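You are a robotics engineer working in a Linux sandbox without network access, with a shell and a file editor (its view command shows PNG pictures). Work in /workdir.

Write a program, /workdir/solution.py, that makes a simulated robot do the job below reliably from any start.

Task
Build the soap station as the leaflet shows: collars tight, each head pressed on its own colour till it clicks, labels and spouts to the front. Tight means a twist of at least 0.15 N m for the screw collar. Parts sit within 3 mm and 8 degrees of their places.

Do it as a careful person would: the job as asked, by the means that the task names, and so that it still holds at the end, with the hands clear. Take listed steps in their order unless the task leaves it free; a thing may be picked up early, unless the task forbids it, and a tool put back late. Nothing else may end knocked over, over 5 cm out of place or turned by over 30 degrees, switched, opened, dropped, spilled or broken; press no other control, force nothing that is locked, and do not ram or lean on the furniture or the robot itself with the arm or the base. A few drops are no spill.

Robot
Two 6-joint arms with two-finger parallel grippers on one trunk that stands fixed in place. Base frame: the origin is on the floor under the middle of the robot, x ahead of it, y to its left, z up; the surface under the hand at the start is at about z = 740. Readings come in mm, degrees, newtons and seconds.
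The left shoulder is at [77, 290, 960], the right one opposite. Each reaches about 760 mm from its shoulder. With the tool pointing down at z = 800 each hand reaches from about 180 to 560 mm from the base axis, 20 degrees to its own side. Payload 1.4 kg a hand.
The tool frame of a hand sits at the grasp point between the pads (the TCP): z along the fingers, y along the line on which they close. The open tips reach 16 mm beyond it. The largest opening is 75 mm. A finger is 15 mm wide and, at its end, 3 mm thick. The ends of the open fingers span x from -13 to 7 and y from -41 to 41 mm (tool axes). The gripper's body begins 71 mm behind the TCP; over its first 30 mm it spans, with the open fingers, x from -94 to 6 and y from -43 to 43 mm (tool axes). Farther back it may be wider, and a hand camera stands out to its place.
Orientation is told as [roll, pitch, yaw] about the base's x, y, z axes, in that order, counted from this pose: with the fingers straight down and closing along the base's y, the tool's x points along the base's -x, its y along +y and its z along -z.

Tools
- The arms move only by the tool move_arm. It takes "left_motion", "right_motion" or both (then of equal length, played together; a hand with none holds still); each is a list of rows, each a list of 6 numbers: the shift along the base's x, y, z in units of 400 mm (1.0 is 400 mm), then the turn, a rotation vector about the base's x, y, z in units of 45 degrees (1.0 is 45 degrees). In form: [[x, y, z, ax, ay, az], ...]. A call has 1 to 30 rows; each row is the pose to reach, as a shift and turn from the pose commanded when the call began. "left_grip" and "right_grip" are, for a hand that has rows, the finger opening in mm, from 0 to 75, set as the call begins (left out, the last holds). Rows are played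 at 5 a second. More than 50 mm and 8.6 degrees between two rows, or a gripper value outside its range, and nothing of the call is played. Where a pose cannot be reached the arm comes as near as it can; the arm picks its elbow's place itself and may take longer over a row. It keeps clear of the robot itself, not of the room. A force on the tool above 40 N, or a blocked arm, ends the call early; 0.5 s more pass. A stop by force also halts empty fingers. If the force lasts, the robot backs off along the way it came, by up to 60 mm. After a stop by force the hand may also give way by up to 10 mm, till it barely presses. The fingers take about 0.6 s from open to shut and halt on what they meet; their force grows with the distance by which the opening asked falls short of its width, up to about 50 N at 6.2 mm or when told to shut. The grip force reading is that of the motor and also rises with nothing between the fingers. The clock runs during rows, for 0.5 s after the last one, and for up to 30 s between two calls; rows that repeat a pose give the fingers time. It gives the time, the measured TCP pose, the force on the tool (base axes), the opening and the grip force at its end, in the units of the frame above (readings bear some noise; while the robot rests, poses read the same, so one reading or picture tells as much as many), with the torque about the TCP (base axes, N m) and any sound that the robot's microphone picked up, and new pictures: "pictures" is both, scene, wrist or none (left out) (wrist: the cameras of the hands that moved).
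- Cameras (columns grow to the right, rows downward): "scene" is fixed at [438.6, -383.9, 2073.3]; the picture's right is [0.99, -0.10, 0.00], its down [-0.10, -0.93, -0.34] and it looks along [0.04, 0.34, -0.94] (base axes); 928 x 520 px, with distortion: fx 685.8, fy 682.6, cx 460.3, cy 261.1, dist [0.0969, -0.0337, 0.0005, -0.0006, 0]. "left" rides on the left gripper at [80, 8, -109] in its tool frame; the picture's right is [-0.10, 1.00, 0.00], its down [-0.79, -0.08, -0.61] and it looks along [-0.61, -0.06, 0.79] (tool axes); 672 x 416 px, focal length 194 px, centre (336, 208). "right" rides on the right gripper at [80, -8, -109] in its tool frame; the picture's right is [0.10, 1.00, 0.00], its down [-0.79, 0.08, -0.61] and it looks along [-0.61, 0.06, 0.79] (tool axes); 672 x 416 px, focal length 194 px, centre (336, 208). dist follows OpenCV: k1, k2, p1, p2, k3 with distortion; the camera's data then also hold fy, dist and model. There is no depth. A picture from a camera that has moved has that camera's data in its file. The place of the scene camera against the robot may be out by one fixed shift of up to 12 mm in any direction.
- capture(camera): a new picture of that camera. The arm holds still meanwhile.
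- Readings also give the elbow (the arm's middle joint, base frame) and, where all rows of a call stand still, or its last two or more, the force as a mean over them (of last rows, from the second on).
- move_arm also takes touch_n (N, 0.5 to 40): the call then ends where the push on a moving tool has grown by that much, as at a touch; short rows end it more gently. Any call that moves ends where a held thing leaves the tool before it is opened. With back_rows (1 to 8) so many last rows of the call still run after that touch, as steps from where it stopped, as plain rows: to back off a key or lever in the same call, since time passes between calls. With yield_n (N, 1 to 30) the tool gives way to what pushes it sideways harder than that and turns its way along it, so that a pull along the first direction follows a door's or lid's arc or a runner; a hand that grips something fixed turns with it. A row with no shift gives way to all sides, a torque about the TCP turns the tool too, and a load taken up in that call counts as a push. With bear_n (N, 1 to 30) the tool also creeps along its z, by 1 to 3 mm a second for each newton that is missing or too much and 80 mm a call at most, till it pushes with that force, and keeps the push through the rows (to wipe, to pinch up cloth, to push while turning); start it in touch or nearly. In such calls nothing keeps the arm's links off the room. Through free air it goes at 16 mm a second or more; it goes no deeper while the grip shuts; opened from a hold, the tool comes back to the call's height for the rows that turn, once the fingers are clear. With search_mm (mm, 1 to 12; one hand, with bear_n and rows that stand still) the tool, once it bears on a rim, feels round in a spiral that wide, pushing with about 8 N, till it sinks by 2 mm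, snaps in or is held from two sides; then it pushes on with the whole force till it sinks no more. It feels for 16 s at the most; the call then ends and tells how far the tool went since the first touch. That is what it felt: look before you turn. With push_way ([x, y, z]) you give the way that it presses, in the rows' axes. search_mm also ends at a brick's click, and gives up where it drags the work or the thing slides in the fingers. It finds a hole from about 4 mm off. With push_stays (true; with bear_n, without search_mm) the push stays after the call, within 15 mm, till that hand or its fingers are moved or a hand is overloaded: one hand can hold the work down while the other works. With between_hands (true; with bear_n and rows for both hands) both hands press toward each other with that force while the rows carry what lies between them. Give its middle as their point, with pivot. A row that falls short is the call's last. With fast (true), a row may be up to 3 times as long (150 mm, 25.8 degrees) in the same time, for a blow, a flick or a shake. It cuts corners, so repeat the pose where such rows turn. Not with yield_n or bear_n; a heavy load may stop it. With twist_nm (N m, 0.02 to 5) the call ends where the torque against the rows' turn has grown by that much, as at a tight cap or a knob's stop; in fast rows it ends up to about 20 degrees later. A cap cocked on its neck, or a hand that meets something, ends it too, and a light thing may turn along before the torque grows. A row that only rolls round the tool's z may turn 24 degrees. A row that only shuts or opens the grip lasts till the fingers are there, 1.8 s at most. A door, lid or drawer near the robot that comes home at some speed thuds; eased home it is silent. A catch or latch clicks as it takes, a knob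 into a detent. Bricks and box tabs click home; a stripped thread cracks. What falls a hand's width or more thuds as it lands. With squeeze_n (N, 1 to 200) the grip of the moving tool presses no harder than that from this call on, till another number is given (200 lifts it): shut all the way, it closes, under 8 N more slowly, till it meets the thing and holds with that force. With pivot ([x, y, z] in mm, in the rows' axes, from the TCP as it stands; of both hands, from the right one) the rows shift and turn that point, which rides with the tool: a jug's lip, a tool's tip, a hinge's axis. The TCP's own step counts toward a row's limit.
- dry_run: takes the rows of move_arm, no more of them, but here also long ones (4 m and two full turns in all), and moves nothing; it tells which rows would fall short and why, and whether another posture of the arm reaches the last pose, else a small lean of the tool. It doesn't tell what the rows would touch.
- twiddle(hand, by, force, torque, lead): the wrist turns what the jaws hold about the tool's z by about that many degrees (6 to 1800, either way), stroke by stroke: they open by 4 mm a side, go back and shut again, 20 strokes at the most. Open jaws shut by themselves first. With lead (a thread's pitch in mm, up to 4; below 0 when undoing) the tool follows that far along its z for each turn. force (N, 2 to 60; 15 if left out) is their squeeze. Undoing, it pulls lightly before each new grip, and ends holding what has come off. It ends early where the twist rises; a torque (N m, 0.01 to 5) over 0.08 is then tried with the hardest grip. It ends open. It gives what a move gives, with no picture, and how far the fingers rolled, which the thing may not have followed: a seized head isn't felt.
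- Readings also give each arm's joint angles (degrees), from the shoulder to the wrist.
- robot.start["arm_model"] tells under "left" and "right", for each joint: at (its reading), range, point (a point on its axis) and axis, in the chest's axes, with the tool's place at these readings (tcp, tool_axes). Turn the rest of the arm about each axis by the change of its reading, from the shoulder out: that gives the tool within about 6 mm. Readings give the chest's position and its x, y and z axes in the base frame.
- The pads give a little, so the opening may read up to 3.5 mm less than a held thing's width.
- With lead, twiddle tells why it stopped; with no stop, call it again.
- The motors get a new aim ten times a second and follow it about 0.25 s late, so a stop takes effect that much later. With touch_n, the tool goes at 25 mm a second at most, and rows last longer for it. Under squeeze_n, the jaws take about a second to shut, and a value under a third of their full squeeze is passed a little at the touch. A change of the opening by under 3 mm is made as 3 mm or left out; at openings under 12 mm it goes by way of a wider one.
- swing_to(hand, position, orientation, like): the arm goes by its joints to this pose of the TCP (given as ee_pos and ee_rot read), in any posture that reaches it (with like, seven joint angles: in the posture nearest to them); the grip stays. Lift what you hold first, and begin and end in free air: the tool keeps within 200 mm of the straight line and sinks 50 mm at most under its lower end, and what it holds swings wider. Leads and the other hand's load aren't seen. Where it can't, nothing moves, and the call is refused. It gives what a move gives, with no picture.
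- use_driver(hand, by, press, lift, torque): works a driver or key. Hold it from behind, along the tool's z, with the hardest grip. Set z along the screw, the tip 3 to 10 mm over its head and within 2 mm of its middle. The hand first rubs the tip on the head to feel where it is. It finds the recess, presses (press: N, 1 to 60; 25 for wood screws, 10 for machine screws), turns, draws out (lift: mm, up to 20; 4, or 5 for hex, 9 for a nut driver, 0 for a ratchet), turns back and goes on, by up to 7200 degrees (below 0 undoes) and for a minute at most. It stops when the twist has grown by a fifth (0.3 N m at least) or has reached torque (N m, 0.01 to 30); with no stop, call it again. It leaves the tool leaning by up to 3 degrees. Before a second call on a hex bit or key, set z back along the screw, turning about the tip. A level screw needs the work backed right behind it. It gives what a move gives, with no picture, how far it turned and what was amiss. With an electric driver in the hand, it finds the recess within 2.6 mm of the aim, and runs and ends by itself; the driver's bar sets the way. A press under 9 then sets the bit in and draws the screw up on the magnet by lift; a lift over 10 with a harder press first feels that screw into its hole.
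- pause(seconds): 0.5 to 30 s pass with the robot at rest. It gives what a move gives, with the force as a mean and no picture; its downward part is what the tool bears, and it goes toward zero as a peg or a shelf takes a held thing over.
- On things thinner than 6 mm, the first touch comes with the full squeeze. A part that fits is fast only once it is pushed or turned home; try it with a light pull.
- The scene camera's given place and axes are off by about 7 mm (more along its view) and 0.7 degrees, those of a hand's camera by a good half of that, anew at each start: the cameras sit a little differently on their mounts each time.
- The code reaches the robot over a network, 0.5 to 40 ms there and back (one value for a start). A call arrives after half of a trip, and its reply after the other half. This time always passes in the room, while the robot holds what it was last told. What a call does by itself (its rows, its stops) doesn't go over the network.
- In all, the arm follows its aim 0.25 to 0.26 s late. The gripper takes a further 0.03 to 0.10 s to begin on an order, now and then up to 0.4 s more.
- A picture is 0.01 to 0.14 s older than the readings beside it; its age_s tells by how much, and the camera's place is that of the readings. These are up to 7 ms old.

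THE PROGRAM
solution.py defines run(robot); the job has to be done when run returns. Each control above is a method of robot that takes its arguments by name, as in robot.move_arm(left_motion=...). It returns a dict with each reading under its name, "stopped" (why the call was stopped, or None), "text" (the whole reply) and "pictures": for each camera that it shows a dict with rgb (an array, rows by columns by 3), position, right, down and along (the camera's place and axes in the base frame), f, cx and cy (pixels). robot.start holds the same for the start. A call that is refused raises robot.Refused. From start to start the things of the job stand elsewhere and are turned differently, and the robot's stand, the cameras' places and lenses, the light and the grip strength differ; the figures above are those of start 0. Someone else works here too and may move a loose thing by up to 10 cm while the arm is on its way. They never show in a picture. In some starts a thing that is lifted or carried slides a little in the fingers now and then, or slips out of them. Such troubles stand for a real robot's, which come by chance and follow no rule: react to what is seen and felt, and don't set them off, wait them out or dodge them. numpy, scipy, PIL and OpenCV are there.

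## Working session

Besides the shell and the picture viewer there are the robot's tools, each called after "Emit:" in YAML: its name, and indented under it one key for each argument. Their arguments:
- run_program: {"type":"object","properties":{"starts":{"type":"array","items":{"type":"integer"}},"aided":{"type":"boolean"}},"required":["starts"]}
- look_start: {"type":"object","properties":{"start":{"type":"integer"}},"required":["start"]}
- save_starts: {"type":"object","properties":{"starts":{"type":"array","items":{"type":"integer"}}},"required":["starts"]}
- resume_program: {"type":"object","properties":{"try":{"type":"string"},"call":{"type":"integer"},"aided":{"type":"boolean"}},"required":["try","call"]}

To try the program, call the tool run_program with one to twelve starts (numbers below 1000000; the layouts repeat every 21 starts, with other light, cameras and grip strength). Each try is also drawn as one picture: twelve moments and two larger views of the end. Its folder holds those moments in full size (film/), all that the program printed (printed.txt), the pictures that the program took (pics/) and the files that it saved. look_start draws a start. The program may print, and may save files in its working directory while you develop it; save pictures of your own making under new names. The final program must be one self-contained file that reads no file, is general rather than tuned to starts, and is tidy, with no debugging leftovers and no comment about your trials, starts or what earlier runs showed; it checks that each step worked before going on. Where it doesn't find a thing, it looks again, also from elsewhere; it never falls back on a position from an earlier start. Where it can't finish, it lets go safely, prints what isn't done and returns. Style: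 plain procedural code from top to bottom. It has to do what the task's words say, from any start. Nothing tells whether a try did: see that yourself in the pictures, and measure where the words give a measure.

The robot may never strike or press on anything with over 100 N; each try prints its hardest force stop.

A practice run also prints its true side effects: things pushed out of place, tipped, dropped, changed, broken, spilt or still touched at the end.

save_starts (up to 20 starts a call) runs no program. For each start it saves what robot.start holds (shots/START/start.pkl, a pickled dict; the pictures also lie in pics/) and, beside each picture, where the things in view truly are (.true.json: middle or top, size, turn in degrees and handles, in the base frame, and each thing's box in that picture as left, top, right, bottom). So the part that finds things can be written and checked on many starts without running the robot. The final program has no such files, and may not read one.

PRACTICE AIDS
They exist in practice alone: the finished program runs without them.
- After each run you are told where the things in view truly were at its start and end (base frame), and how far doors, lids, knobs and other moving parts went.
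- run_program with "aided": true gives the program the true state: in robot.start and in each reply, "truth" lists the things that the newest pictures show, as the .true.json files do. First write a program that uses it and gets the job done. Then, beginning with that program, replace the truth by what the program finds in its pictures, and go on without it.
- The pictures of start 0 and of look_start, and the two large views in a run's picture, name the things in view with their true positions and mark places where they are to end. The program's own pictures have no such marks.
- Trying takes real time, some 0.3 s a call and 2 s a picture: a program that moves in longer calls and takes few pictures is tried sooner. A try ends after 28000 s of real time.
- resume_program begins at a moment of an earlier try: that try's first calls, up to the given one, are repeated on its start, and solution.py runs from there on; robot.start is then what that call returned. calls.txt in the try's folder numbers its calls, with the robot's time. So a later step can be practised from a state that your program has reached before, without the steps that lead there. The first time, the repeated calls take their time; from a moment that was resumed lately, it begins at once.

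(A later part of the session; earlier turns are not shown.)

```bash
cd /workdir && cat src/30_fit.py
```

```text
# ---------------------------------------------------------------- laying shapes on pictures

# Brightness, red less green, and yellow less blue, all relative to the table top.
PAINTS = dict(table=(1, 0, 0), steel=(0.85, 0.04, -0.2), post=(0.9, 0.03, -0.13), black=(0.15, 0, -0.03),
              purple=(0.38, 0.28, -0.18), orange=(0.58, 0.43, 0.56), teal=(0.45, -0.43, -0.33), wood=(0.6, 0.2, 0.3),
              white=(0.95, 0, -0.15), label=(1, 0, -0.1), hand=(0.15, 0, 0), hole=(0.1, 0, 0),
              chrome=(0.8, 0, -0.1), mirror=(0.7, 0, -0.1), bore=(0.15, 0, 0))
CHANGEABLE = ('post', 'white', 'chrome', 'mirror', 'bore')   # may look lighter or darker than their surroundings
TONE_WEIGHTS = np.array([1, 2, 2.0])


def project(view, points):
    """Pixels for points in the camera's axes."""
    return points[..., :2] / np.maximum(points[..., 2:], 1e-3) * view['f'] + view['centre']


def rays(view, pixels):
    return np.c_[(pixels - view['centre']) / view['f'], np.ones(len(pixels))]


def sample(image, pixels):
    pixels = pixels.astype(np.float32)
    return cv2.remap(image, pixels[..., 0], pixels[..., 1], cv2.INTER_LINEAR, borderMode=cv2.BORDER_REPLICATE)


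def tones_of(rgb):
    """The picture in the tones of PAINTS. The table is the bright, yellowish bulk of its upper half."""
    some = rgb[2:len(rgb) // 2, 2::4].reshape(-1, 3).astype(np.float32)
    some = some[some.sum(1) >= np.median(some.sum(1))]
    yellow = (some[:, 0] + some[:, 1]) / 2 / (some[:, 2] + 1)
    low, high = np.percentile(yellow, (40, 85))
    c = rgb / np.maximum(np.median(some[(yellow >= low) & (yellow <= high)], axis=0), 1)
    return np.dstack([c.mean(2), c[..., 0] - c[..., 1], (c[..., 0] + c[..., 1]) / 2 - c[..., 2]]).astype(np.float32)


def make_view(hand, picture):
    """A picture with the readings and the holding that go with it."""
    return dict(hand=hand, tones=tones_of(picture['rgb']), f=picture['f'],
                centre=np.array([picture['cx'], picture['cy']]) - 0.5, joints=read_joints(hand),
                opening=JOB['reply'][hand + '_opening'], held=ARMS[hand]['held'], grasp=ARMS[hand]['grasp'])


def camera(view):
    arm = ARMS[view['hand']]
    return true_pose(view['hand'], view['joints'], arm['errors']) @ arm['mount']


def hand_pieces(view):
    """The solids of the hand, each with its pose in the camera's axes."""
    T = inverse(ARMS[view['hand']]['mount'])
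    return [(T, piece) for piece in PALM] + [(T @ shift(y=side * view['opening'] / 2), piece)
                                             for side in (-1, 1) for piece in FINGER_MASKS[side]]


def surroundings(view, without=()):
    """The solids of the hand and of the known things, each with its pose in the camera's axes."""
    pieces, from_room = hand_pieces(view), inverse(camera(view))
    for name, thing in THINGS.items():
        if name in without:
            continue
        if name == view['held']:
            T = inverse(view['grasp'] @ ARMS[view['hand']]['mount'])
        elif thing['hand'] is None and thing['pose'] is not None:
            T = from_room @ thing['pose']
        else:
            continue
        pieces += [(T, piece) for piece in thing['shape']]
    return pieces


def cast(directions, pieces):
    """For each ray: the depth and the number of the first piece that it meets, or -1."""
    depth, hit = np.full(len(directions), np.inf), np.full(len(directions), -1)
    units = directions / np.linalg.norm(directions, axis=1, keepdims=True)
    for number, (T, piece) in enumerate(pieces):
        middle = moved(T, piece['middle'])
        near = np.flatnonzero(middle @ middle - (units @ middle) ** 2 < piece['radius'] ** 2)
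        if len(near):
            normals = piece['planes'][:, :3] @ T[:3, :3].T
            slope = directions[near] @ normals.T + 1e-12
            at = (normals @ T[:3, 3] - piece['planes'][:, 3]) / slope
            enter, leave = np.where(slope < 0, at, 0).max(1), np.where(slope > 0, at, np.inf).min(1)
            first = (enter < leave) & (enter > 0) & (enter < depth[near])
            for x, radius in piece['holes']:
                ends = [moved(inverse(T), directions[near] * np.minimum(t, 1e4)[:, None]) for t in (enter, leave)]
                first &= np.maximum(*(np.hypot(end[:, 0] - x, end[:, 1]) for end in ends)) > radius
            depth[near[first]], hit[near[first]] = enter[first], number
    return depth, hit


def across(view, points, tangents):
    """Pixels of points on edges, the edges' normals in the picture, and pixels per mm along them."""
    pixels = project(view, points)
    along = (project(view, points + 0.1 * tangents) - pixels) * 10
    scale = np.linalg.norm(along, axis=1) + 1e-9
    return pixels, np.c_[along[:, 1], -along[:, 0]] / scale[:, None], scale


def in_picture(view, points, border=4):
    pixels = project(view, points)
    height, width = view['tones'].shape[:2]
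    return (points[..., 2] > 15) & (np.abs(pixels - (width / 2, height / 2)) < (width / 2 - border, height / 2 - border)).all(-1)


def outline(view, own, others):
    """Points on the visible outlines of the own pieces, with the paints on both sides."""
    found = []
    for number, (T, piece) in enumerate(own):
        sight = inverse(T)[:3, 3] - piece['points']
        rim = ((sight * piece['first']).sum(1) > 0) != ((sight * piece['second']).sum(1) > 0)
        found.append(np.c_[moved(T, piece['points'][rim]), piece['tangents'][rim] @ T[:3, :3].T,
                           (piece['first'] + piece['second'])[rim] @ T[:3, :3].T, piece['lengths'][rim],
                           np.full(rim.sum(), number)])
    found = np.vstack(found)
    found = found[in_picture(view, found[:, :3])]
    points, outward, numbers = found[:, :3], found[:, 6:9], found[:, 10].astype(int)
    pixels, normals, scale = across(view, points, found[:, 3:6])
    normals *= np.sign(((project(view, points + 0.1 * outward) - pixels) * normals).sum(1))[:, None]
    pieces = own + others
    depth, hit = cast(rays(view, np.vstack([pixels + k * normals for k in (0, -0.7, 0.7, 2)])), pieces)
    paints = np.array([piece['paint'] for _, piece in pieces] + ['table'])
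    _, inner, outer, beyond = paints[hit.reshape(4, -1)]
    clear = ((depth[:len(points)] > points[:, 2] - 0.5) & (inner == paints[numbers]) & (outer != inner)
             & (beyond == outer) & (outer != 'hand'))
    edges = dict(points=points, pixels=pixels, normals=normals, inner=inner, outer=outer,
                 weights=np.minimum(found[:, 9] * scale / 3, 1))
    return {key: value[clear] for key, value in edges.items()}


def steps(edges, change):
    """How well changes of tone, several for each edge point, match the paints there; 1 is a fair match."""
    due = np.array([np.subtract(PAINTS[b], PAINTS[a]) for a, b in zip(edges['inner'], edges['outer'])]) * TONE_WEIGHTS
    size = np.linalg.norm(due, axis=1, keepdims=True) + 1e-6
    signed = np.einsum('nsc,nc->ns', change, due / size * TONE_WEIGHTS) / (0.22 * size + 0.03)
    either = np.isin(edges['inner'], CHANGEABLE) & ~np.isin(edges['outer'], ('black', 'hole'))
    return np.where(either[:, None], np.linalg.norm(change * (1, 1.5, 1.5), axis=2) / 0.11, signed)


def crossings(view, edges, reach):
    """Where along each edge point's normal the picture has a matching edge, and how clearly."""
    offsets = np.arange(-reach - 1.5, reach + 1.6, 0.5)
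    normals = edges['normals']
    line = edges['pixels'][:, None] + offsets[None, :, None] * normals[:, None]
    beside = np.c_[-normals[:, 1], normals[:, 0]][:, None]
    tones = sum(sample(view['tones'], line + k * beside) for k in (-1, 0, 1)) / 3
    match = steps(edges, tones[:, 4:] - tones[:, :-4])
    before, here, after = match[:, :-2], match[:, 1:-1], match[:, 2:]
    peak = (here > before) & (here >= after) & (here > 0)
    at = offsets[3:-3] + np.where(peak, 0.25 * (after - before) / np.where(peak, 2 * here - before - after, 1), 0)
    return at, np.where(peak, 1 - 1 / (1 + np.abs(here) ** 3), 0)


def best_slide(view, edges, reach):
    """The shift of the whole outline, in pixels, at which it matches the picture best."""
    smooth = cv2.GaussianBlur(view['tones'], (0, 0), 1.0)
    slides = np.mgrid[-reach:reach + 0.1:1.5, -reach:reach + 0.1:1.5].reshape(2, -1).T
    outer, inner = (sample(smooth, (edges['pixels'] + k * edges['normals'])[:, None] + slides) for k in (1.5, -1.5))
    return slides[(edges['weights'] @ np.clip(steps(edges, outer - inner), -0.5, 2)).argmax()]


def fit(view, guess, trace, prior, reach=6, slide=0):
    """Adjust a pose in the camera's axes until the outline that trace gives for it lies on the picture's edges.

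    Gives the pose, the information on it, the doubt that is left, the share of the outline that was
    found, and its length. A seventh unknown takes up how much blur and sharpening widen the outline.
    """
    T, stiffness, change = guess, np.linalg.inv(block_diag(prior, 0.15 ** 2)), np.zeros(7)
    stages = [(reach, (reach / 1.5, reach / 2, reach / 3, reach / 4)), (4, (2, 1.5, 1.2, 1)), (2, (1, 0.8, 0.7, 0.6))]
    for span, widths in ([(slide, ())] if slide else []) + stages:
        edges = trace(T)
        weights, normals = edges['weights'], edges['normals']
        if weights.sum() < 5:
            return dict(pose=guess, information=np.zeros((6, 6)), doubt=prior, share=0.0, length=0.0)
        local = moved(inverse(T), edges['points'])
        slopes = np.stack([((project(view, moved(T @ twist(d), local)) - edges['pixels']) * normals).sum(1) * 100
                           for d in np.eye(6) * 0.01] + [np.ones(len(local))], 1)
        pull, change[:6] = stiffness[:, :6] @ untwist(inverse(guess) @ T), 0
        if widths:
            at, clearness = crossings(view, edges, span)
        else:
            weighted = slopes.T * weights / 4
            change = np.linalg.solve(weighted @ slopes + stiffness, weighted @ normals @ best_slide(view, edges, span) - pull)
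        for width in np.repeat(widths, 2):
            votes = clearness * np.exp(-0.5 * ((at - (slopes @ change)[:, None]) / width) ** 2)
            total = votes.sum(1)
            weighted = slopes.T * (weights * total / (total + 0.1)) / (2 * width ** 2)
            change = np.linalg.solve(weighted @ slopes + stiffness, weighted @ ((votes * at).sum(1) / (total + 1e-9)) - pull)
        T = T @ twist(change[:6])
    doubt = np.linalg.inv(weighted @ slopes + stiffness)[:6, :6]
    return dict(pose=T, information=np.linalg.inv(doubt) - stiffness[:6, :6], doubt=doubt, length=float(weights.sum()),
                share=float(weights @ np.minimum(total, 1) / weights.sum()))


def fit_things(view, members, guess, doubt, slide=0, sway=(0.15, 0.4)):
    """Fit a rigid group of (thing, pose in the group) in the room; sway is the doubt about the camera's pose."""
    eye = camera(view)
    guess = inverse(eye) @ guess
    others = surroundings(view, [thing['name'] for thing, _ in members])

    def trace(T):
        return outline(view, [(T @ place, piece) for thing, place in members for piece in thing['shape']], others)

    result = fit(view, guess, trace, doubt + spread(np.repeat(sway, 3), inverse(guess)), slide=slide)
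    return dict(result, in_camera=result['pose'], pose=eye @ result['pose'])


def fit_thing(view, thing, doubt, guess=None, **options):
    return fit_things(view, [(thing, np.eye(4))], thing['pose'] if guess is None else guess, doubt, **options)


# ---------------------------------------------------------------- calibration

def finger_edges(view, T):
    """Points on the outlines of the fingers, for a pose of the tool in the camera's axes."""
    s, points, tangents = SIDE[view['hand']], [], []
    for side, chain in FINGER_OUTLINES.items():
        chain = (np.array(chain) + (0, side * view['opening'] / 2, 0)) * (1, s, 1)
        for a, b in zip(chain, chain[1:]):
            length = np.linalg.norm(b - a)
            count = max(1, int(length / 3))
            points += [a + (b - a) * (i + 0.5) / count for i in range(count)]
            tangents += [(b - a) / length * s] * count
    points = moved(T, points)
    pixels, normals, _ = across(view, points, np.array(tangents) @ T[:3, :3].T)
    return dict(points=points, pixels=pixels, normals=normals, weights=np.ones(len(points)),
                inner=np.full(len(points), 'hand'), outer=np.full(len(points), 'table'))


def calibrate_mount(hand, views):
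    """Find how the camera sits on the hand. The fingers stand out in the mean of several pictures."""
    view = dict(views[-1], tones=np.mean([v['tones'] for v in views], axis=0))
    mount = ARMS[hand]['mount']
    result = fit(view, inverse(mount), lambda T: finger_edges(view, T), spread((0.4, 0.4, 0.4, 3, 3, 5), mount), 20)
    if result['share'] < 0.5:
        raise Trouble(f'the {hand} camera does not show its fingers')
    ARMS[hand]['mount'] = inverse(result['pose'])


ERROR_SIZES = np.array([1, 1, 1, 3, 3, 3, 0.7, 0.7, 0.7, 10, 10, 6, 0.2, 0.2, 0.2, 2, 2, 3])


def calibrate_arms(sightings):
    """Find the arms' errors and the holder's pose from (view, fit of the holder) pairs."""
    start = THINGS['holder']['pose']
    scatter = spread((0.1, 0.1, 0.1, 0.4, 0.4, 0.4))
    roots = [np.linalg.cholesky(np.linalg.inv(np.linalg.inv(result['information'] + np.eye(6) * 1e-3) + scatter)).T
             for _, result in sightings]

    def unpack(x):
        return dict(left=x[:18], right=x[18:36]), start @ twist((0, 0, x[36], x[37], x[38], 0))

    def misfit(x):
        errors, holder = unpack(x)
        terms = [x[:36] / np.tile(ERROR_SIZES, 2), x[36:] / 100]
        for (view, result), root in zip(sightings, roots):
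            eye = true_pose(view['hand'], view['joints'], errors[view['hand']]) @ ARMS[view['hand']]['mount']
            terms.append(root @ untwist(inverse(eye @ result['in_camera']) @ holder))
        return np.concatenate(terms)

    first = np.r_[ARMS['left']['errors'], ARMS['right']['errors'], 0, 0, 0]
    errors, THINGS['holder']['pose'] = unpack(least_squares(misfit, first, loss='soft_l1', f_scale=2, ftol=1e-4).x)
    for hand in SIDE:
        set_errors(hand, errors[hand])
```

```bash
cd /workdir && cat src/50_motion.py src/60_plan.py src/70_job.py
```

```text
# ---------------------------------------------------------------- keeping clear

# The robot's own stand and the foot of each arm.
STAND = [(60, 0, 122, 388, 0, 832, 896), (60, 300, 50, 50, 50, 832, 1010), (60, -300, 50, 50, 50, 832, 1010)]


def hand_points(hand, opening):
    return np.vstack([PALM_SKINS[hand]] + [FINGER_SKINS[side] + (0, side * opening / 2, 0) for side in (-1, 1)])


def gap_to(points, pose, bulk):
    """The least distance from points to a bulk at this pose; below zero they are inside."""
    local = moved(inverse(pose), points)
    least = np.inf
    for x, y, length, width, radius, bottom, top in bulk:
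        u, v = np.abs(local[:, 0] - x) - length + radius, np.abs(local[:, 1] - y) - width + radius
        level = np.hypot(np.maximum(u, 0), np.maximum(v, 0)) + np.minimum(np.maximum(u, v), 0) - radius
        height = np.maximum(bottom - local[:, 2], local[:, 2] - top)
        outside = np.hypot(np.maximum(level, 0), np.maximum(height, 0))
        least = min(least, (outside + np.minimum(np.maximum(level, height), 0)).min())
    return least


def clearance(points, without=()):
    """The least distance from points in the room to the things and the stand; 40 at the most."""
    low, high = points.min(0), points.max(0)
    least = min(40.0, gap_to(points, np.eye(4), STAND)) if low[0] < 225 else 40.0
    for name, thing in THINGS.items():
        if name not in without and thing['hand'] is None and thing['pose'] is not None:
            place = thing['pose'][:3, 3]
            size = 190 if thing['kind'] in ('holder', 'bar', 'block') else 160 if slant(thing['pose']) > 20 else 80
            if low[2] < place[2] + 160 and (np.maximum(low - place, place - high)[:2] < size).all():
                least = min(least, gap_to(points, thing['pose'], BULK[thing['kind']]))
    return least


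def as_polar(hand, T):
    """A tool pose as azimuth and distance from the shoulder, height, yaw from the azimuth, lean and tilt."""
    x, y = T[:2, 3] - shoulder(hand)[:2, 3]
    azimuth, R = math.degrees(math.atan2(y, x)), T @ DOWN
    return np.array([azimuth, math.hypot(x, y), T[2, 3], wrapped(heading(R) - azimuth),
                     math.degrees(math.asin(np.clip(R[2, 0], -1, 1))), math.degrees(math.atan2(R[2, 1], R[2, 2]))])


def from_polar(hand, polar):
    azimuth, distance, z, yaw, lean, tilt = polar
    x, y = moved(shoulder(hand) @ turn('z', azimuth), (distance, 0, 0))[:2]
    return aim((x, y, z), azimuth + yaw, lean, tilt)


def polar_line(hand, a, b):
    """Poses from a to b, both polar, about 20 mm or 4 degrees apart."""
    change = b - a
    length = np.linalg.norm([math.radians(change[0]) * max(a[1], b[1]), change[1], change[2]])
    count = max(1, math.ceil(max(length / 20, np.abs([change[0] + change[3], *change[4:]]).sum() / 4)))
    return [from_polar(hand, a + change * (i + 1) / count) for i in range(count)]


def route(hand, start, goal, opening, load=None, level=False):
    """Poses that lead from start to goal within reach and clear of everything, or None.

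    The load is points on what the hand holds; with level, it is not tipped on the way.
    """
    points = hand_points(hand, opening) if load is None else np.vstack([hand_points(hand, opening), load])

    def room(T):
        there = moved(T, points)
        return min(clearance(there), there[:, 2].min() - TABLE)

    def passable(T):
        wanted = min(18, *(gap - 1.5 + 0.15 * max(0, apart(T, end) - 20) for end, gap in ends))
        return leeway(hand, T) > least_leeway and room(T) > wanted

    def free(p, q):
        poses = polar_line(hand, p, q)
        return all(map(passable, poses[::-4])) and all(map(passable, poses))

    def grow(tree, target):
        """Add a branch towards the target to a list of (polar pose, way to it)."""
        node, way = min(tree, key=lambda item: np.linalg.norm((item[0] - target) * weights))
        share = min(1.0, 120 / (np.linalg.norm((target - node) * weights) + 1e-6))
        new = node + (target - node) * share
        if free(node, new):
            tree.append((new, way + [new]))
            return share == 1 or grow(tree, target)
        return False

    def search():
        for height, distance in itertools.product(np.arange(min(a[2], b[2]), 1060, 30), (800, 560, 450)):
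            way = [a] + [np.r_[end[0], min(end[1], distance), max(end[2], height), end[3:]] for end in (a, b)] + [b]
            if all(free(way[i], way[i + 1]) for i in (0, 2, 1)):
                return way
        low = np.r_[min(a[0], b[0]) - 35, 200, 800, -140, np.minimum(a, b)[4:] - (0 if level else 20, 0)]
        high = np.r_[max(a[0], b[0]) + 35, 680, 1090, 140, np.maximum(a, b)[4:] + (0 if level else 25, 0)]
        trees = [(a, [a])], [(b, [b])]
        for attempt in range(700):
            this, other = trees[attempt % 2], trees[1 - attempt % 2]
            size = len(this)
            target = chance.uniform(low, high)
            if attempt % 3 == 0:
                target = this[0][0] + (target - this[0][0]) * chance.random(6) / 2
            grow(this, np.minimum(target, (np.inf,) * 4 + (86, np.inf)))
            if len(this) > size and grow(other, this[-1][0]):
                return trees[0][-1][1] + trees[1][-1][1][-2::-1]
        return None

    ends = [(start, room(start)), (goal, room(goal))]
    least_leeway = min(2, leeway(hand, start) - 1, leeway(hand, goal) - 1)
    a, b = as_polar(hand, start), as_polar(hand, goal)
    weights, chance = np.array([7, 1, 1, 2, 3.5, 3.5]), np.random.default_rng(0)
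    way = [a, b] if free(a, b) else search()
    if way is None:
        return None
    poses, at = [], 0
    while at < len(way) - 1:
        to = next(i for i in range(len(way) - 1, at, -1) if i == at + 1 or free(way[at], way[i]))
        poses, at = poses + polar_line(hand, way[at], way[to]), to
    return poses


# ---------------------------------------------------------------- moving

def as_row(start, T):
    return np.r_[(T[:3, 3] - start[:3, 3]) / 400, untwist(T @ inverse(start))[:3] / 45]


def command_for(hand, T):
    """The pose to command so that the tool truly comes to this one."""
    command = shoulder(hand) @ forward(hand, joints_for(hand, T)[0])
    trim = ARMS[hand]['trim']
    return shift(*command[:3, 3]) @ twist(trim) @ shift(*-command[:3, 3]) @ command


def play(hand, poses, grip=None, rest=0, step=45.0, **options):
    """Move the tool through these poses, with rows of at most this step. Gives why it stopped, or None."""
    arm, commands = ARMS[hand], []
    for T in poses:
        before = commands[-1] if commands else arm['command']
        row = as_row(before, command_for(hand, T))
        count = max(1, math.ceil(max(np.linalg.norm(row[:3]) * 400 / step, np.linalg.norm(row[3:]) * 45 / 8.2)))
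        for share in np.arange(1, count + 1) / count:
            commands.append(shift(*(before[:3, 3] + row[:3] * 400 * share)) @ twist(np.r_[row[3:] * 45 * share, 0, 0, 0])
                            @ shift(*-before[:3, 3]) @ before)
    if grip is not None:
        options[hand + '_grip'] = float(grip)
    return send(hand, commands + [commands[-1] if commands else arm['command']] * rest, **options)


def send(hand, commands, **options):
    """Give the arm one row for each commanded pose. Gives why it stopped, or None."""
    arm = ARMS[hand]
    while commands:
        rows = [as_row(arm['command'], command) for command in commands[:30]]
        rows = list(itertools.takewhile(lambda row: np.linalg.norm(row[3:]) < 3.7, rows))
        reply = JOB['reply'] = JOB['robot'].move_arm(**{hand + '_motion': [row.tolist() for row in rows]}, **options)
        stopped = reply['stopped'] or ('out of reach' in reply['text'] and 'out of reach')
        if stopped:
            arm['command'], arm['trim'] = read_pose(hand), np.zeros(6)
            return stopped
        arm['command'], commands = commands[len(rows) - 1], commands[len(rows):]
    return None


def glide(hand, T, speed=12.0, **options):
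    """Move straight to a pose, gently at both ends, at about this many mm a row."""
    arm = ARMS[hand]
    start = true_pose(hand, backward(hand, inverse(shoulder(hand)) @ arm['command'])[0], arm['errors'])
    start = shift(*start[:3, 3]) @ inverse(twist(arm['trim'])) @ shift(*-start[:3, 3]) @ start
    change = untwist(inverse(start) @ T)
    count = 3 + int(max(np.linalg.norm(change[3:]), 3 * np.linalg.norm(change[:3])) / speed)
    return play(hand, [start @ twist(change * (1 - math.cos(math.pi * (i + 1) / count)) / 2) for i in range(count)], **options)


def shortfall(hand, T):
    """The turn and shift, in the room's axes, that the tool lacks to this pose."""
    row = as_row(tool(hand), T)
    return np.r_[row[3:] * 45, row[:3] * 400]


def nudge(hand, T, **options):
    """A short, gentle move."""
    before = ARMS[hand]['command']
    change = untwist(inverse(before) @ command_for(hand, T))
    return send(hand, [before @ twist(change * share) for share in (0.15, 0.5, 0.85, 1)], **options)


def steer(hand, T):
    """Make up for what the soft joints fall short of this pose, in the moves to come."""
    limit = np.repeat((3.0, 12.0), 3)
    ARMS[hand]['trim'] = np.clip(ARMS[hand]['trim'] + shortfall(hand, T) * (0.3, 0.3, 0.3, 0.5, 0.5, 0.3), -limit, limit)


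def descend(hand, T, start=12):
    """Come down to this pose in short, even steps, steering on the way, so that friction keeps its direction."""
    glide(hand, raised(T, start + 3), 8)
    nudge(hand, raised(T, start))
    for height in range(start, 0, -3):
        steer(hand, raised(T, height))
        nudge(hand, raised(T, height - 3))


def load_points(hand):
    """Points on what the hand holds, in the tool's axes."""
    arm = ARMS[hand]
    return moved(inverse(arm['grasp']), skin(THINGS[arm['held']]['shape'], 9)) if arm['held'] else None


def travel(hand, goal, grip=None):
    """Go to a pose round whatever is in the way."""
    arm = ARMS[hand]
    opening = max(JOB['reply'][hand + '_opening'], grip or 0)
    level = bool(arm['held']) and THINGS[arm['held']]['kind'] in ('bottle', 'bar')
    poses = route(hand, tool(hand), goal, opening, load_points(hand), level)
    if poses is None:
        raise Trouble(f'the {hand} hand has no free way')
    arm['trim'] = np.zeros(6)
    stopped = play(hand, poses[:1] + poses[1:-2:2] + poses[-2:], grip)
    if stopped:
        raise Trouble(f'the {hand} hand was stopped: {stopped}')


def look(hand):
    return make_view(hand, JOB['robot'].capture(camera=hand)['pictures'][hand])


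def begin(robot):
    JOB.update(robot=robot, reply=robot.start)
    THINGS.clear()
    for hand in SIDE:
        picture = robot.start['pictures'][hand]
        eye = shift(*picture['position'])
        eye[:3, :3] = Rotation.from_matrix(np.array([picture['right'], picture['down'], picture['along']]).T).as_matrix()
        ARMS[hand] = dict(mount=inverse(read_pose(hand)) @ eye, command=read_pose(hand), trim=np.zeros(6),
                          held=None, grasp=None)
        set_errors(hand, np.zeros(18))
# ---------------------------------------------------------------- choosing a grip

LEANS = (0, 10, -10, 20, -20, 30, -30, 40, -40, 50, 60, 70, 78, 85)
LIFT = dict(bottle=70, bar=45, insert=108, collar=35, head=35)      # straight up from where it is taken
HOVER = dict(bottle=36, bar=38, insert=104, collar=42, head=24)     # straight down to where it belongs
BAR_SHORT = 12      # the bar is let go this far up its pins, as the fingertips reach below it


def grip_at(point, yaw, lean, tilt, width, cost, floor=None):
    """A way to take a thing. With a floor, the fingertips come down to just above that height."""
    opening = min(75.0, width + (8 if tilt else 16))
    T = aim(point, yaw, lean, tilt) @ shift(z=-8)
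    if floor is not None:
        tips = moved(T, list(itertools.product((-7, 7.5), (-opening / 2 - 2.5, opening / 2 + 2.5), (17,))))
        T = raised(T, floor - tips[:, 2].min())
    return dict(pose=T, width=width, opening=opening, cost=cost + 0.1 * abs(lean) + 0.6 * abs(tilt))


def grips(kind):
    """The ways to take a thing that stands upright, in its own axes."""
    around, origin = range(0, 360, 15), (0, 0, 0)
    if kind == 'bottle':
        return ([grip_at((0, 0, 68), yaw, lean, 0, 48, 0) for yaw in range(0, 360, 90) for lean in LEANS]
                + [grip_at(origin, yaw, lean, 0, 24, 5, 93.5) for yaw in around for lean in LEANS])
    if kind == 'bar':
        return [grip_at((x, 0, 0), yaw, lean, tilt, 42, abs(x) / 4, -8.5 if tilt else -5) for x in (0, -20, 20)
                for yaw in (0, 180) for lean in LEANS[:10] for tilt in (0, -5, 5, -9, 9, -13, 13, -16, 16, -19, 19)]
    if kind == 'insert':
        return [grip_at(origin, yaw, lean, 0, 13, 0, 4.5) for yaw in range(0, 360, 10) for lean in LEANS]
    if kind == 'collar':
        return [grip_at(origin, yaw, lean, 0, 33, 0, 4.5) for yaw in around for lean in LEANS[:11]]
    return [grip_at(origin, yaw, lean, 0, 27, abs(wrapped(yaw - 90, 180)) / 15, 4.5) for yaw in around
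            for lean in LEANS[:11] if abs(wrapped(yaw - 90, 180)) <= 45]


def reach_cost(hand, T, lift):
    least = min(leeway(hand, T), leeway(hand, raised(T, lift)))
    return 0.02 * max(0, 22 - least) ** 2 if least > 1.5 else math.inf


def room_cost(hand, thing, pose, grip, lift, opening):
    """How cramped the hand is with this grip on a thing at this pose, and on the way straight up."""
    points = moved(pose @ grip['pose'], hand_points(hand, opening))
    palm = points[:len(PALM_SKINS[hand])]
    least = min(palm[:, 2].min() - TABLE - 5, *(clearance(points + (0, 0, up), [thing['name']]) for up in (0, lift / 2, lift)))
    if least < 2.5 or points[:, 2].min() < TABLE + 2.5 or gap_to(points, pose, BULK[thing['kind']]) < 1.5:
        return math.inf
    return 0.15 * max(0, 12 - least) ** 2


def release_opening(grip):
    return min(grip['opening'], grip['width'] + 10)


def grip_cost(hand, thing, pose, grip, placing):
    lift = (HOVER if placing else LIFT)[thing['kind']]
    if placing and thing['kind'] == 'bar':
        pose, lift = raised(pose, BAR_SHORT), lift - BAR_SHORT
    cost = reach_cost(hand, pose @ grip['pose'], lift)
    if cost < math.inf:
        cost += room_cost(hand, thing, pose, grip, lift, release_opening(grip) if placing else grip['opening'])
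    return cost


def goals_like(thing, goal):
    """The poses in which a thing is as good as at this goal."""
    period = dict(bar=180, insert=10, collar=15).get(thing['kind'], 360)
    return [goal @ turn('z', yaw) for yaw in range(0, 360, period)]


def usable(thing, poses, placing):
    """(cost, hand, number of the grip, pose) for the grips that work on a thing at any of these poses."""
    found = [(grip['cost'] / 2 + grip_cost(hand, thing, pose, grip, placing), hand, number, pose) for hand in SIDE
             for number, grip in enumerate(GRIPS[thing['kind']]) for pose in poses]
    return sorted((item for item in found if item[0] < math.inf), key=lambda item: item[0])


def direct_plan(thing, goal):
    """The best (cost, hand, grip, goal) for carrying a thing straight to its goal, or None."""
    best = None
    for cost, hand, number, _ in usable(thing, [thing['pose']], False):
        grip = GRIPS[thing['kind']][number]
        cost += grip['cost'] / 2
        for pose in goals_like(thing, goal):
            if best is None or cost < best[0]:
                total = cost + grip_cost(hand, thing, pose, grip, True) + abs(wrapped(heading(pose) - heading(thing['pose']))) / 400
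                if total < (best[0] if best else math.inf):
                    best = total, hand, grip, pose
    return best


GRIPS = {kind: grips(kind) for kind in LIFT}
# ---------------------------------------------------------------- taking and putting

SQUEEZE = dict(bottle=25, bar=50, insert=30, collar=35, head=35)


def station():
    """The holder and what has been fitted to it, each with its pose on the holder."""
    return [(THINGS['holder'], np.eye(4))] + [(thing, thing['seat']) for thing in THINGS.values() if thing['seat'] is not None]


def see_loose(hand, thing, doubt, slide=0):
    """Correct the pose of a loose thing by a new picture. Gives the doubt that is left."""
    result = fit_thing(look(hand), thing, doubt, slide=slide)
    if result['share'] < 0.4:
        raise Trouble(f"the {thing['name']} is not where it was")
    thing['pose'] = result['pose']
    return result['doubt']


def see_held(view, doubt):
    """Correct the grasp of the held thing by a picture."""
    arm = ARMS[view['hand']]
    thing = THINGS[view['held']]
    pose = camera(view) @ inverse(arm['grasp'] @ arm['mount'])
    result = fit_thing(view, thing, doubt, pose, sway=(0, 0))
    view['grasp'] = arm['grasp'] = inverse(arm['mount'] @ result['in_camera'])
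    return result


def take(hand, thing, grip):
    arm, lift = ARMS[hand], LIFT[thing['kind']]
    travel(hand, raised(thing['pose'] @ grip['pose'], min(lift, 70)), grip['opening'])
    doubt = see_loose(hand, thing, spread((0.2, 0.2, 3, 5, 5, 1.5)), slide=10)
    descend(hand, thing['pose'] @ grip['pose'], 9)
    doubt = see_loose(hand, thing, doubt)
    play(hand, [], grip=0, rest=6, squeeze_n=SQUEEZE[thing['kind']])
    arm.update(held=thing['name'], grasp=inverse(thing['pose']) @ tool(hand))
    thing['hand'] = hand
    see_held(look(hand), spread((0.5, 0.5, 2, 1.5, 1.5, 0.1)))
    glide(hand, raised(tool(hand), lift))
```

```bash
cd /workdir && for f in build.py dev/aid.py dev/e1.py dev/e2.py dev/off.py dev/log.py dev/m.py dev/z.py tmp/lay.py; do echo "#### $f"; cat $f; done; ls runs; ls tmp | head -80
```

```text
#### build.py
import sys,glob
text='\n\n'.join(open(f).read() for f in sorted(glob.glob('/workdir/src/[0-9]*.py')))
open('/workdir/dev/core.py','w').write(text)
for f in sys.argv[1:]: text+='\n\n'+open(f).read()
open('/workdir/solution.py','w').write(text)
#### dev/aid.py
import sys,os,time;sys.path.insert(0,'/workdir/dev')
from log import Log
np.set_printoptions(precision=1,suppress=True,linewidth=170)
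COL={'soap':'purple','lotion':'orange','gel':'teal'}
def from_truth(ts):
    k=dict(insert=0,collar=0,head=0)
    for t in ts:
        n=t['name'];T=shift(*t['centre'][:2],t['foot_top_z'][0])@turn('z',t['yaw'])
        if n=='soap station holder': add_thing('holder','holder',T)
        elif n=='locking bar': add_thing('bar','bar',T)
        elif n=='pump holder': add_thing('block','block',T)
        elif 'bottle' in n: c=COL[n.split()[0]];add_thing(c+' bottle','bottle',T,c)
        elif n=='pump insert': k['insert']+=1;add_thing(f"insert {k['insert']}",'insert',raised(T,95.5))
        elif n=='screw collar': k['collar']+=1;add_thing(f"collar {k['collar']}",'collar',T)
        elif n=='pump head': c=COLOURS[k['head']];k['head']+=1;add_thing(c+' head','head',T@shift(y=13.2),c)
def say(tag,hand,T=None):
    r=JOB['reply'];e=''
    if T is not None: row=as_row(T,tool(hand));e=f'err {row[:3]*400} {row[3:]*45}'
    print(JOB['robot'].n,tag,e,'F',r[hand+'_contact_force'],'M',r[hand+'_torque'],'op',r[hand+'_opening'],r[hand+'_grasp_force'],r['stopped'] or '',{k:v for k,v in r.items() if not k.startswith(('left_','right_','chest','pictures','text','stopped','truth','time_s'))} or '',flush=True)
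def overlay(view,items,name,sc=2.5):
    im=np.clip(view['tones'][...,0]*190,0,255).astype(np.uint8)
    im=view['rgb'][:,:,::-1] if 'rgb' in view else np.dstack([im]*3)
    im=cv2.resize(np.ascontiguousarray(im[:300,120:560]),None,fx=sc,fy=sc,interpolation=cv2.INTER_CUBIC)
    for k,(own,others) in enumerate(items):
        for u in outline(view,own,others)['pixels']: cv2.circle(im,tuple(np.round(((u-[120,0]+.5)*sc-.5)*16).astype(int)),12,[(0,255,0),(255,255,0),(0,0,255)][k%3],-1,cv2.LINE_AA,4)
    os.makedirs('ov',exist_ok=True);cv2.imwrite(f'ov/{name}.jpg',im)
_make_view=make_view
def make_view(hand,picture):
    return dict(_make_view(hand,picture),rgb=picture['rgb'],n=getattr(JOB['robot'],'n',0))
def saved_truth(s):
    import json;ts={}
    for c in('scene','left','right'):
        for t in json.load(open(f'/workdir/shots/{s}/pics/000_{c}.true.json'))['things']: ts[t['name'],tuple(t['centre'])]=t
    from_truth(ts.values())
_say=say
def say(tag,hand,T=None):
    JOB['reply']={k:v for k,v in JOB['reply'].items() if 'allow a turn' not in k};_say(tag,hand,T)
#### dev/e1.py
SURVEY=[((300,200,1000),-25,10),((330,330,1000),15,25),((280,420,980),20,0),((370,300,960),-80,10),((400,150,980),-20,30),((340,130,950),10,-5),((400,140,940),-70,-5)]
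def pieces_of(thing,T): return [(T,p) for p in thing['shape']]
def fresh():
    for n,t in list(THINGS.items()):
        t['shape']=add_thing(n,t['kind'],t['pose'],t['colour'])['shape'];THINGS[n]=t;t.setdefault('seat',None)
def save_state(name):
    import pickle;pickle.dump((ARMS,THINGS,JOB['robot'].n),open('/workdir/tmp/'+name+'.pkl','wb'))
def load_state(robot,name):
    import pickle;A,T,n=pickle.load(open('/workdir/tmp/'+name+'.pkl','rb'));ARMS.update(A);THINGS.update(T);JOB.update(robot=robot,reply=robot.start);fresh()
_fit_things=fit_things
VERBOSE=[True]
def fit_things(view,members,guess,doubt,**o):
    r=_fit_things(view,members,guess,doubt,**o)
    if VERBOSE[0]:
        names=[t['name'] for t,_ in members]
        print('   ',view.get('n'),'fit',names[0],len(names),round(r['share'],2),round(r['length']),untwist(inverse(guess)@r['pose']),'sd',np.sqrt(np.diag(r['doubt'])),flush=True)
        view.setdefault('items',[]).append(([(r['in_camera']@P,p) for t,P in members for p in t['shape']],surroundings(view,names)))
        overlay(view,view['items'],f"{view['n']:03d}")
    return r
def plan0(thing,goal):
    cost,hand,grip,goal=direct_plan(thing,goal);print(thing['name'],hand,round(cost,1),grip['width'],as_polar(hand,thing['pose']@grip['pose']),as_polar(hand,goal@grip['pose']))
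    for h in SIDE:
        P=aim((260,500*SIDE[h],980),20*SIDE[h])
        if h!=hand and apart(tool(h),P)>30: travel(h,P)
    return hand,grip,goal
#### dev/e2.py
SURVEY=((-35,300,970,0,10),(-25,380,980,0,40),(-30,380,950,40,0),(-35,410,950,-50,8),(0,330,960,-70,15),(25,380,970,-90,10),(10,360,990,0,35),(-10,380,970,95,10),(30,260,1000,0,0))
def post(hand,p):
    s=SIDE[hand];return from_polar(hand,(p[0]*s,p[1],p[2],p[3]*s,p[4],0))
def run(robot):
    robot=Log(robot);begin(robot)
    travel('right',post('right',SURVEY[-1]))
    for hand in SIDE:
        for p in SURVEY:
            travel(hand,post(hand,p));look(hand)
#### dev/off.py
"offline helpers"
import sys,pickle,types;sys.path.insert(0,'/workdir/dev');sys.path.insert(0,'/workdir/tmp')
exec(open('/workdir/dev/core.py').read());exec(open('/workdir/dev/aid.py').read());exec(open('/workdir/dev/e1.py').read())
from log import load
from m import montage
def view_at(C,n,h):
    k=max(i for i in range(n+1) if h+'_ee_pos' in C[i][3]);JOB['reply']=C[k][3];return dict(make_view(h,C[n][3]['pictures'][h]),n=n)
def drawn(view,items,box=(120,0,560,300),sc=2,gamma=.7):
    x0,y0,x1,y1=box
    im=cv2.resize(np.ascontiguousarray((255*(view['rgb'][y0:y1,x0:x1,::-1]/255)**gamma).astype(np.uint8)),None,fx=sc,fy=sc,interpolation=cv2.INTER_CUBIC)
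    for k,(own,others) in enumerate(items):
        for u in outline(view,own,others)['pixels']: cv2.circle(im,tuple(np.round(((u-[x0,y0]+.5)*sc-.5)*16).astype(int)),14,[(0,255,0),(255,255,0),(0,0,255)][k%3],-1,cv2.LINE_AA,4)
    return im
#### dev/log.py
import os,pickle,time,numpy as np,cv2
class Log:
    "dev wrapper: records each call and reply in calls.pkl"
    def __init__(s,robot):
        s.r=robot;s.start=robot.start;s.Refused=robot.Refused;os.makedirs('im',exist_ok=True);s.f=open('calls.pkl','wb');s.n=0
        s.dump('start',{},robot.start)
    def dump(s,name,kw,rep):
        rep=dict(rep)
        for c,p in rep.get('pictures',{}).items(): cv2.imwrite(f'im/{s.n:03d}_{c}.png',p['rgb'][:,:,::-1],[cv2.IMWRITE_PNG_COMPRESSION,1])
        rep['pictures']={c:{k:v for k,v in p.items() if k!='rgb'} for c,p in rep.get('pictures',{}).items()}
        pickle.dump((s.n,name,kw,rep),s.f);s.f.flush()
    def __getattr__(s,name):
        def f(**kw):
            rep=getattr(s.r,name)(**kw);s.n+=1;s.dump(name,kw,rep);return rep
        return f
def load(run,rgb=True):
    out=[]
    with open(run+'/calls.pkl','rb') as f:
        while True:
            try: c=pickle.load(f)
            except EOFError: break
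            if rgb:
                for cam,p in c[3]['pictures'].items():
                    im=cv2.imread(f'{run}/im/{c[0]:03d}_{cam}.png')
                    if im is not None: p['rgb']=im[:,:,::-1].copy()
            out.append(c)
    return out
#### dev/m.py
#!/usr/bin/env python3
"montage: m.py out cols scale files..."
import sys,cv2,numpy as np,os
def montage(ims,cols,out,scale=1,labels=None):
    ims=[cv2.resize(i,None,fx=scale,fy=scale,interpolation=cv2.INTER_CUBIC if scale>1 else cv2.INTER_AREA) if scale!=1 else i.copy() for i in ims]
    H=max(i.shape[0] for i in ims);W=max(i.shape[1] for i in ims)
    rows=-(-len(ims)//cols);M=np.zeros((rows*H,cols*W,3),np.uint8)
    for k,i in enumerate(ims):
        if labels: cv2.putText(i,str(labels[k]),(4,18),0,.55,(0,0,255),2)
        M[k//cols*H:k//cols*H+i.shape[0],k%cols*W:k%cols*W+i.shape[1]]=i
    cv2.imwrite(out,M)
if __name__=='__main__':
    f=sys.argv[4:]
    montage([cv2.imread(x) for x in f],int(sys.argv[2]),sys.argv[1],float(sys.argv[3]),[os.path.basename(x)[:-4] for x in f])
def plot(series,title,xr,yr,size=(420,300)):
    W,H=size;im=np.full((H,W,3),255,np.uint8)
    P=lambda x,y:(int((x-xr[0])/(xr[1]-xr[0])*W),int(H-(y-yr[0])/(yr[1]-yr[0])*H))
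    for k in np.linspace(*yr,9): cv2.line(im,P(xr[0],k),P(xr[1],k),(220,220,220));cv2.putText(im,f'{k:.2f}',P(xr[0],k),0,.35,(0,0,0))
    for k in np.linspace(*xr,9): cv2.line(im,P(k,yr[0]),P(k,yr[1]),(220,220,220));cv2.putText(im,f'{k:.1f}',(P(k,0)[0],H-3),0,.35,(0,0,0))
    for xs,ys,c in series:
        for x,y in zip(xs,ys): cv2.circle(im,P(x,y),2,c,-1)
    cv2.putText(im,title,(60,18),0,.5,(0,0,0));cv2.rectangle(im,(0,0),(W-1,H-1),(0,0,0));return im
#### dev/z.py
#!/usr/bin/env python3
"zoom: z.py out cols scale file:x0,y0,x1,y1 ... (with pixel ticks)"
import sys,cv2,numpy as np
from m import montage
def zoom(im,box,sc):
    x0,y0,x1,y1=box
    c=cv2.resize(im[y0:y1,x0:x1],None,fx=sc,fy=sc,interpolation=cv2.INTER_CUBIC)
    st=10 if sc>=6 else 20
    for x in range(-(-x0//st)*st,x1,st):
        X=int((x-x0+.5)*sc);cv2.line(c,(X,0),(X,6),(255,0,0));cv2.putText(c,str(x),(X-10,17),0,.35,(255,0,0))
    for y in range(-(-y0//st)*st,y1,st):
        Y=int((y-y0+.5)*sc);cv2.line(c,(0,Y),(6,Y),(255,0,0));cv2.putText(c,str(y),(7,Y+4),0,.35,(255,0,0))
    return c
if __name__=='__main__':
    ims=[]
    for a in sys.argv[4:]:
        f,b=a.split(':');g=1
        im=cv2.imread(f);b=b.split(',')
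        if len(b)>4: im=(255*(im/255.)**float(b[4])).astype(np.uint8)
        ims.append(zoom(im,[int(v) for v in b[:4]],float(sys.argv[3])))
    montage(ims,int(sys.argv[2]),sys.argv[1])
#### tmp/lay.py
import pickle,cv2,numpy as np,json
def things(s):
    out={}
    for c in ('scene','left','right'):
        for t in json.load(open(f'shots/{s}/pics/000_{c}.true.json'))['things']:
            out[(t['name'],tuple(t['centre']))]=t
    return list(out.values())
if __name__=='__main__':
  ims=[]
  names=set()
  for s in range(21):
    im=np.full((330,440,3),255,np.uint8)
    P=lambda x,y:(int(220-y*0.3),int(310-x*0.3))
    for y in(300,-300):
        cv2.circle(im,P(60,y),4,(0,0,0),-1)
        cv2.circle(im,P(60,y),int(550*.3),(200,200,200),1)
    T=things(s)+things(s+21 if s+21<40 else s)
    for t in T:
        names.add(t['name'])
        c=t['centre'];sz=t['size'];a=np.radians(t['yaw'])
        R=np.array([[np.cos(a),-np.sin(a)],[np.sin(a),np.cos(a)]])
        pts=[P(*(c[:2]+R@np.array([i*sz[0]/2,j*sz[1]/2]))) for i,j in((1,1),(1,-1),(-1,-1),(-1,1))]
        col={'soap bottle':(150,0,150),'lotion bottle':(0,120,255),'gel bottle':(150,150,0),'pump head':(0,0,255),'screw collar':(0,160,0),'soap station holder':(255,0,0)}.get(t['name'],(0,0,0))
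        cv2.polylines(im,[np.array(pts)],True,col,1)
        cv2.line(im,P(*c[:2]),P(*(c[:2]+R@np.array([0,-45]))),col,1)
    cv2.putText(im,str(s),(10,30),0,1,(0,0,255),2)
    ims.append(im)
    h=[t for t in T if t['name']=='soap station holder'][0]
    b=[t for t in T if t['name']=='locking bar'][0]
    print(s,h['centre'],h['yaw'],b['centre'],b['yaw'],[t['centre'][:2] for t in things(s) if t['name']=='pump insert'], set(t['foot_top_z'][0] for t in T))
  print(names)
  ims+= [ims[0]*0]*3
  cv2.imwrite('tmp/lay.png',np.vstack([np.hstack(ims[i:i+4]) for i in range(0,24,4)]))
002_start1
004_start1
005_start1
006_start1
007_start1
008_start4
009_start4
010_start4
011_start4
012_start4
013_start4
014_start4
015_start4
016_start4
017_start4
018_start4
019_start4
020_start4
021_start4
022_start42
022_start44
022_start45
022_start47
022_start49
022_start51
022_start56
022_start58
022_start59
022_start60
022_start61
a.png
b1.py
b2.py
b3.py
cams6.pkl
f1.py
f2.py
f3.py
fing.pkl
fing.py
g1.py
g2.py
g3.py
h1.py
lay.png
lay.py
m0.png
m1.png
m2.png
m3.png
mont.py
p1.py
p2.py
p3.py
p4.py
r1.py
r2.py
r3.py
s1.py
s4a.pkl
s4b.pkl
s4c.pkl
s4d.pkl
s4e.pkl
s4f.pkl
s4g.pkl
s4h.pkl
s4i.pkl
s4j.pkl
t1.py
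t2.py
t3.py
t4.py
t5.py
t6.py
t7.py
t8.py
t9.py
v6.pkl
v6b.pkl
v6c.pkl
```

```bash
cd /workdir && ls runs/022_start42/im && python dev/m.py tmp/a.png 3 0.9 $(ls runs/022_start42/im/*left.png | head -10 | tail -9) && python dev/m.py tmp/m0.png 3 0.9 $(ls runs/022_start42/im/*right.png | tail -9)
```

```text
000_left.png
000_right.png
000_scene.png
003_left.png
005_left.png
007_left.png
009_left.png
011_left.png
013_left.png
015_left.png
017_left.png
019_left.png
021_right.png
023_right.png
025_right.png
027_right.png
029_right.png
031_right.png
033_right.png
035_right.png
037_right.png
```

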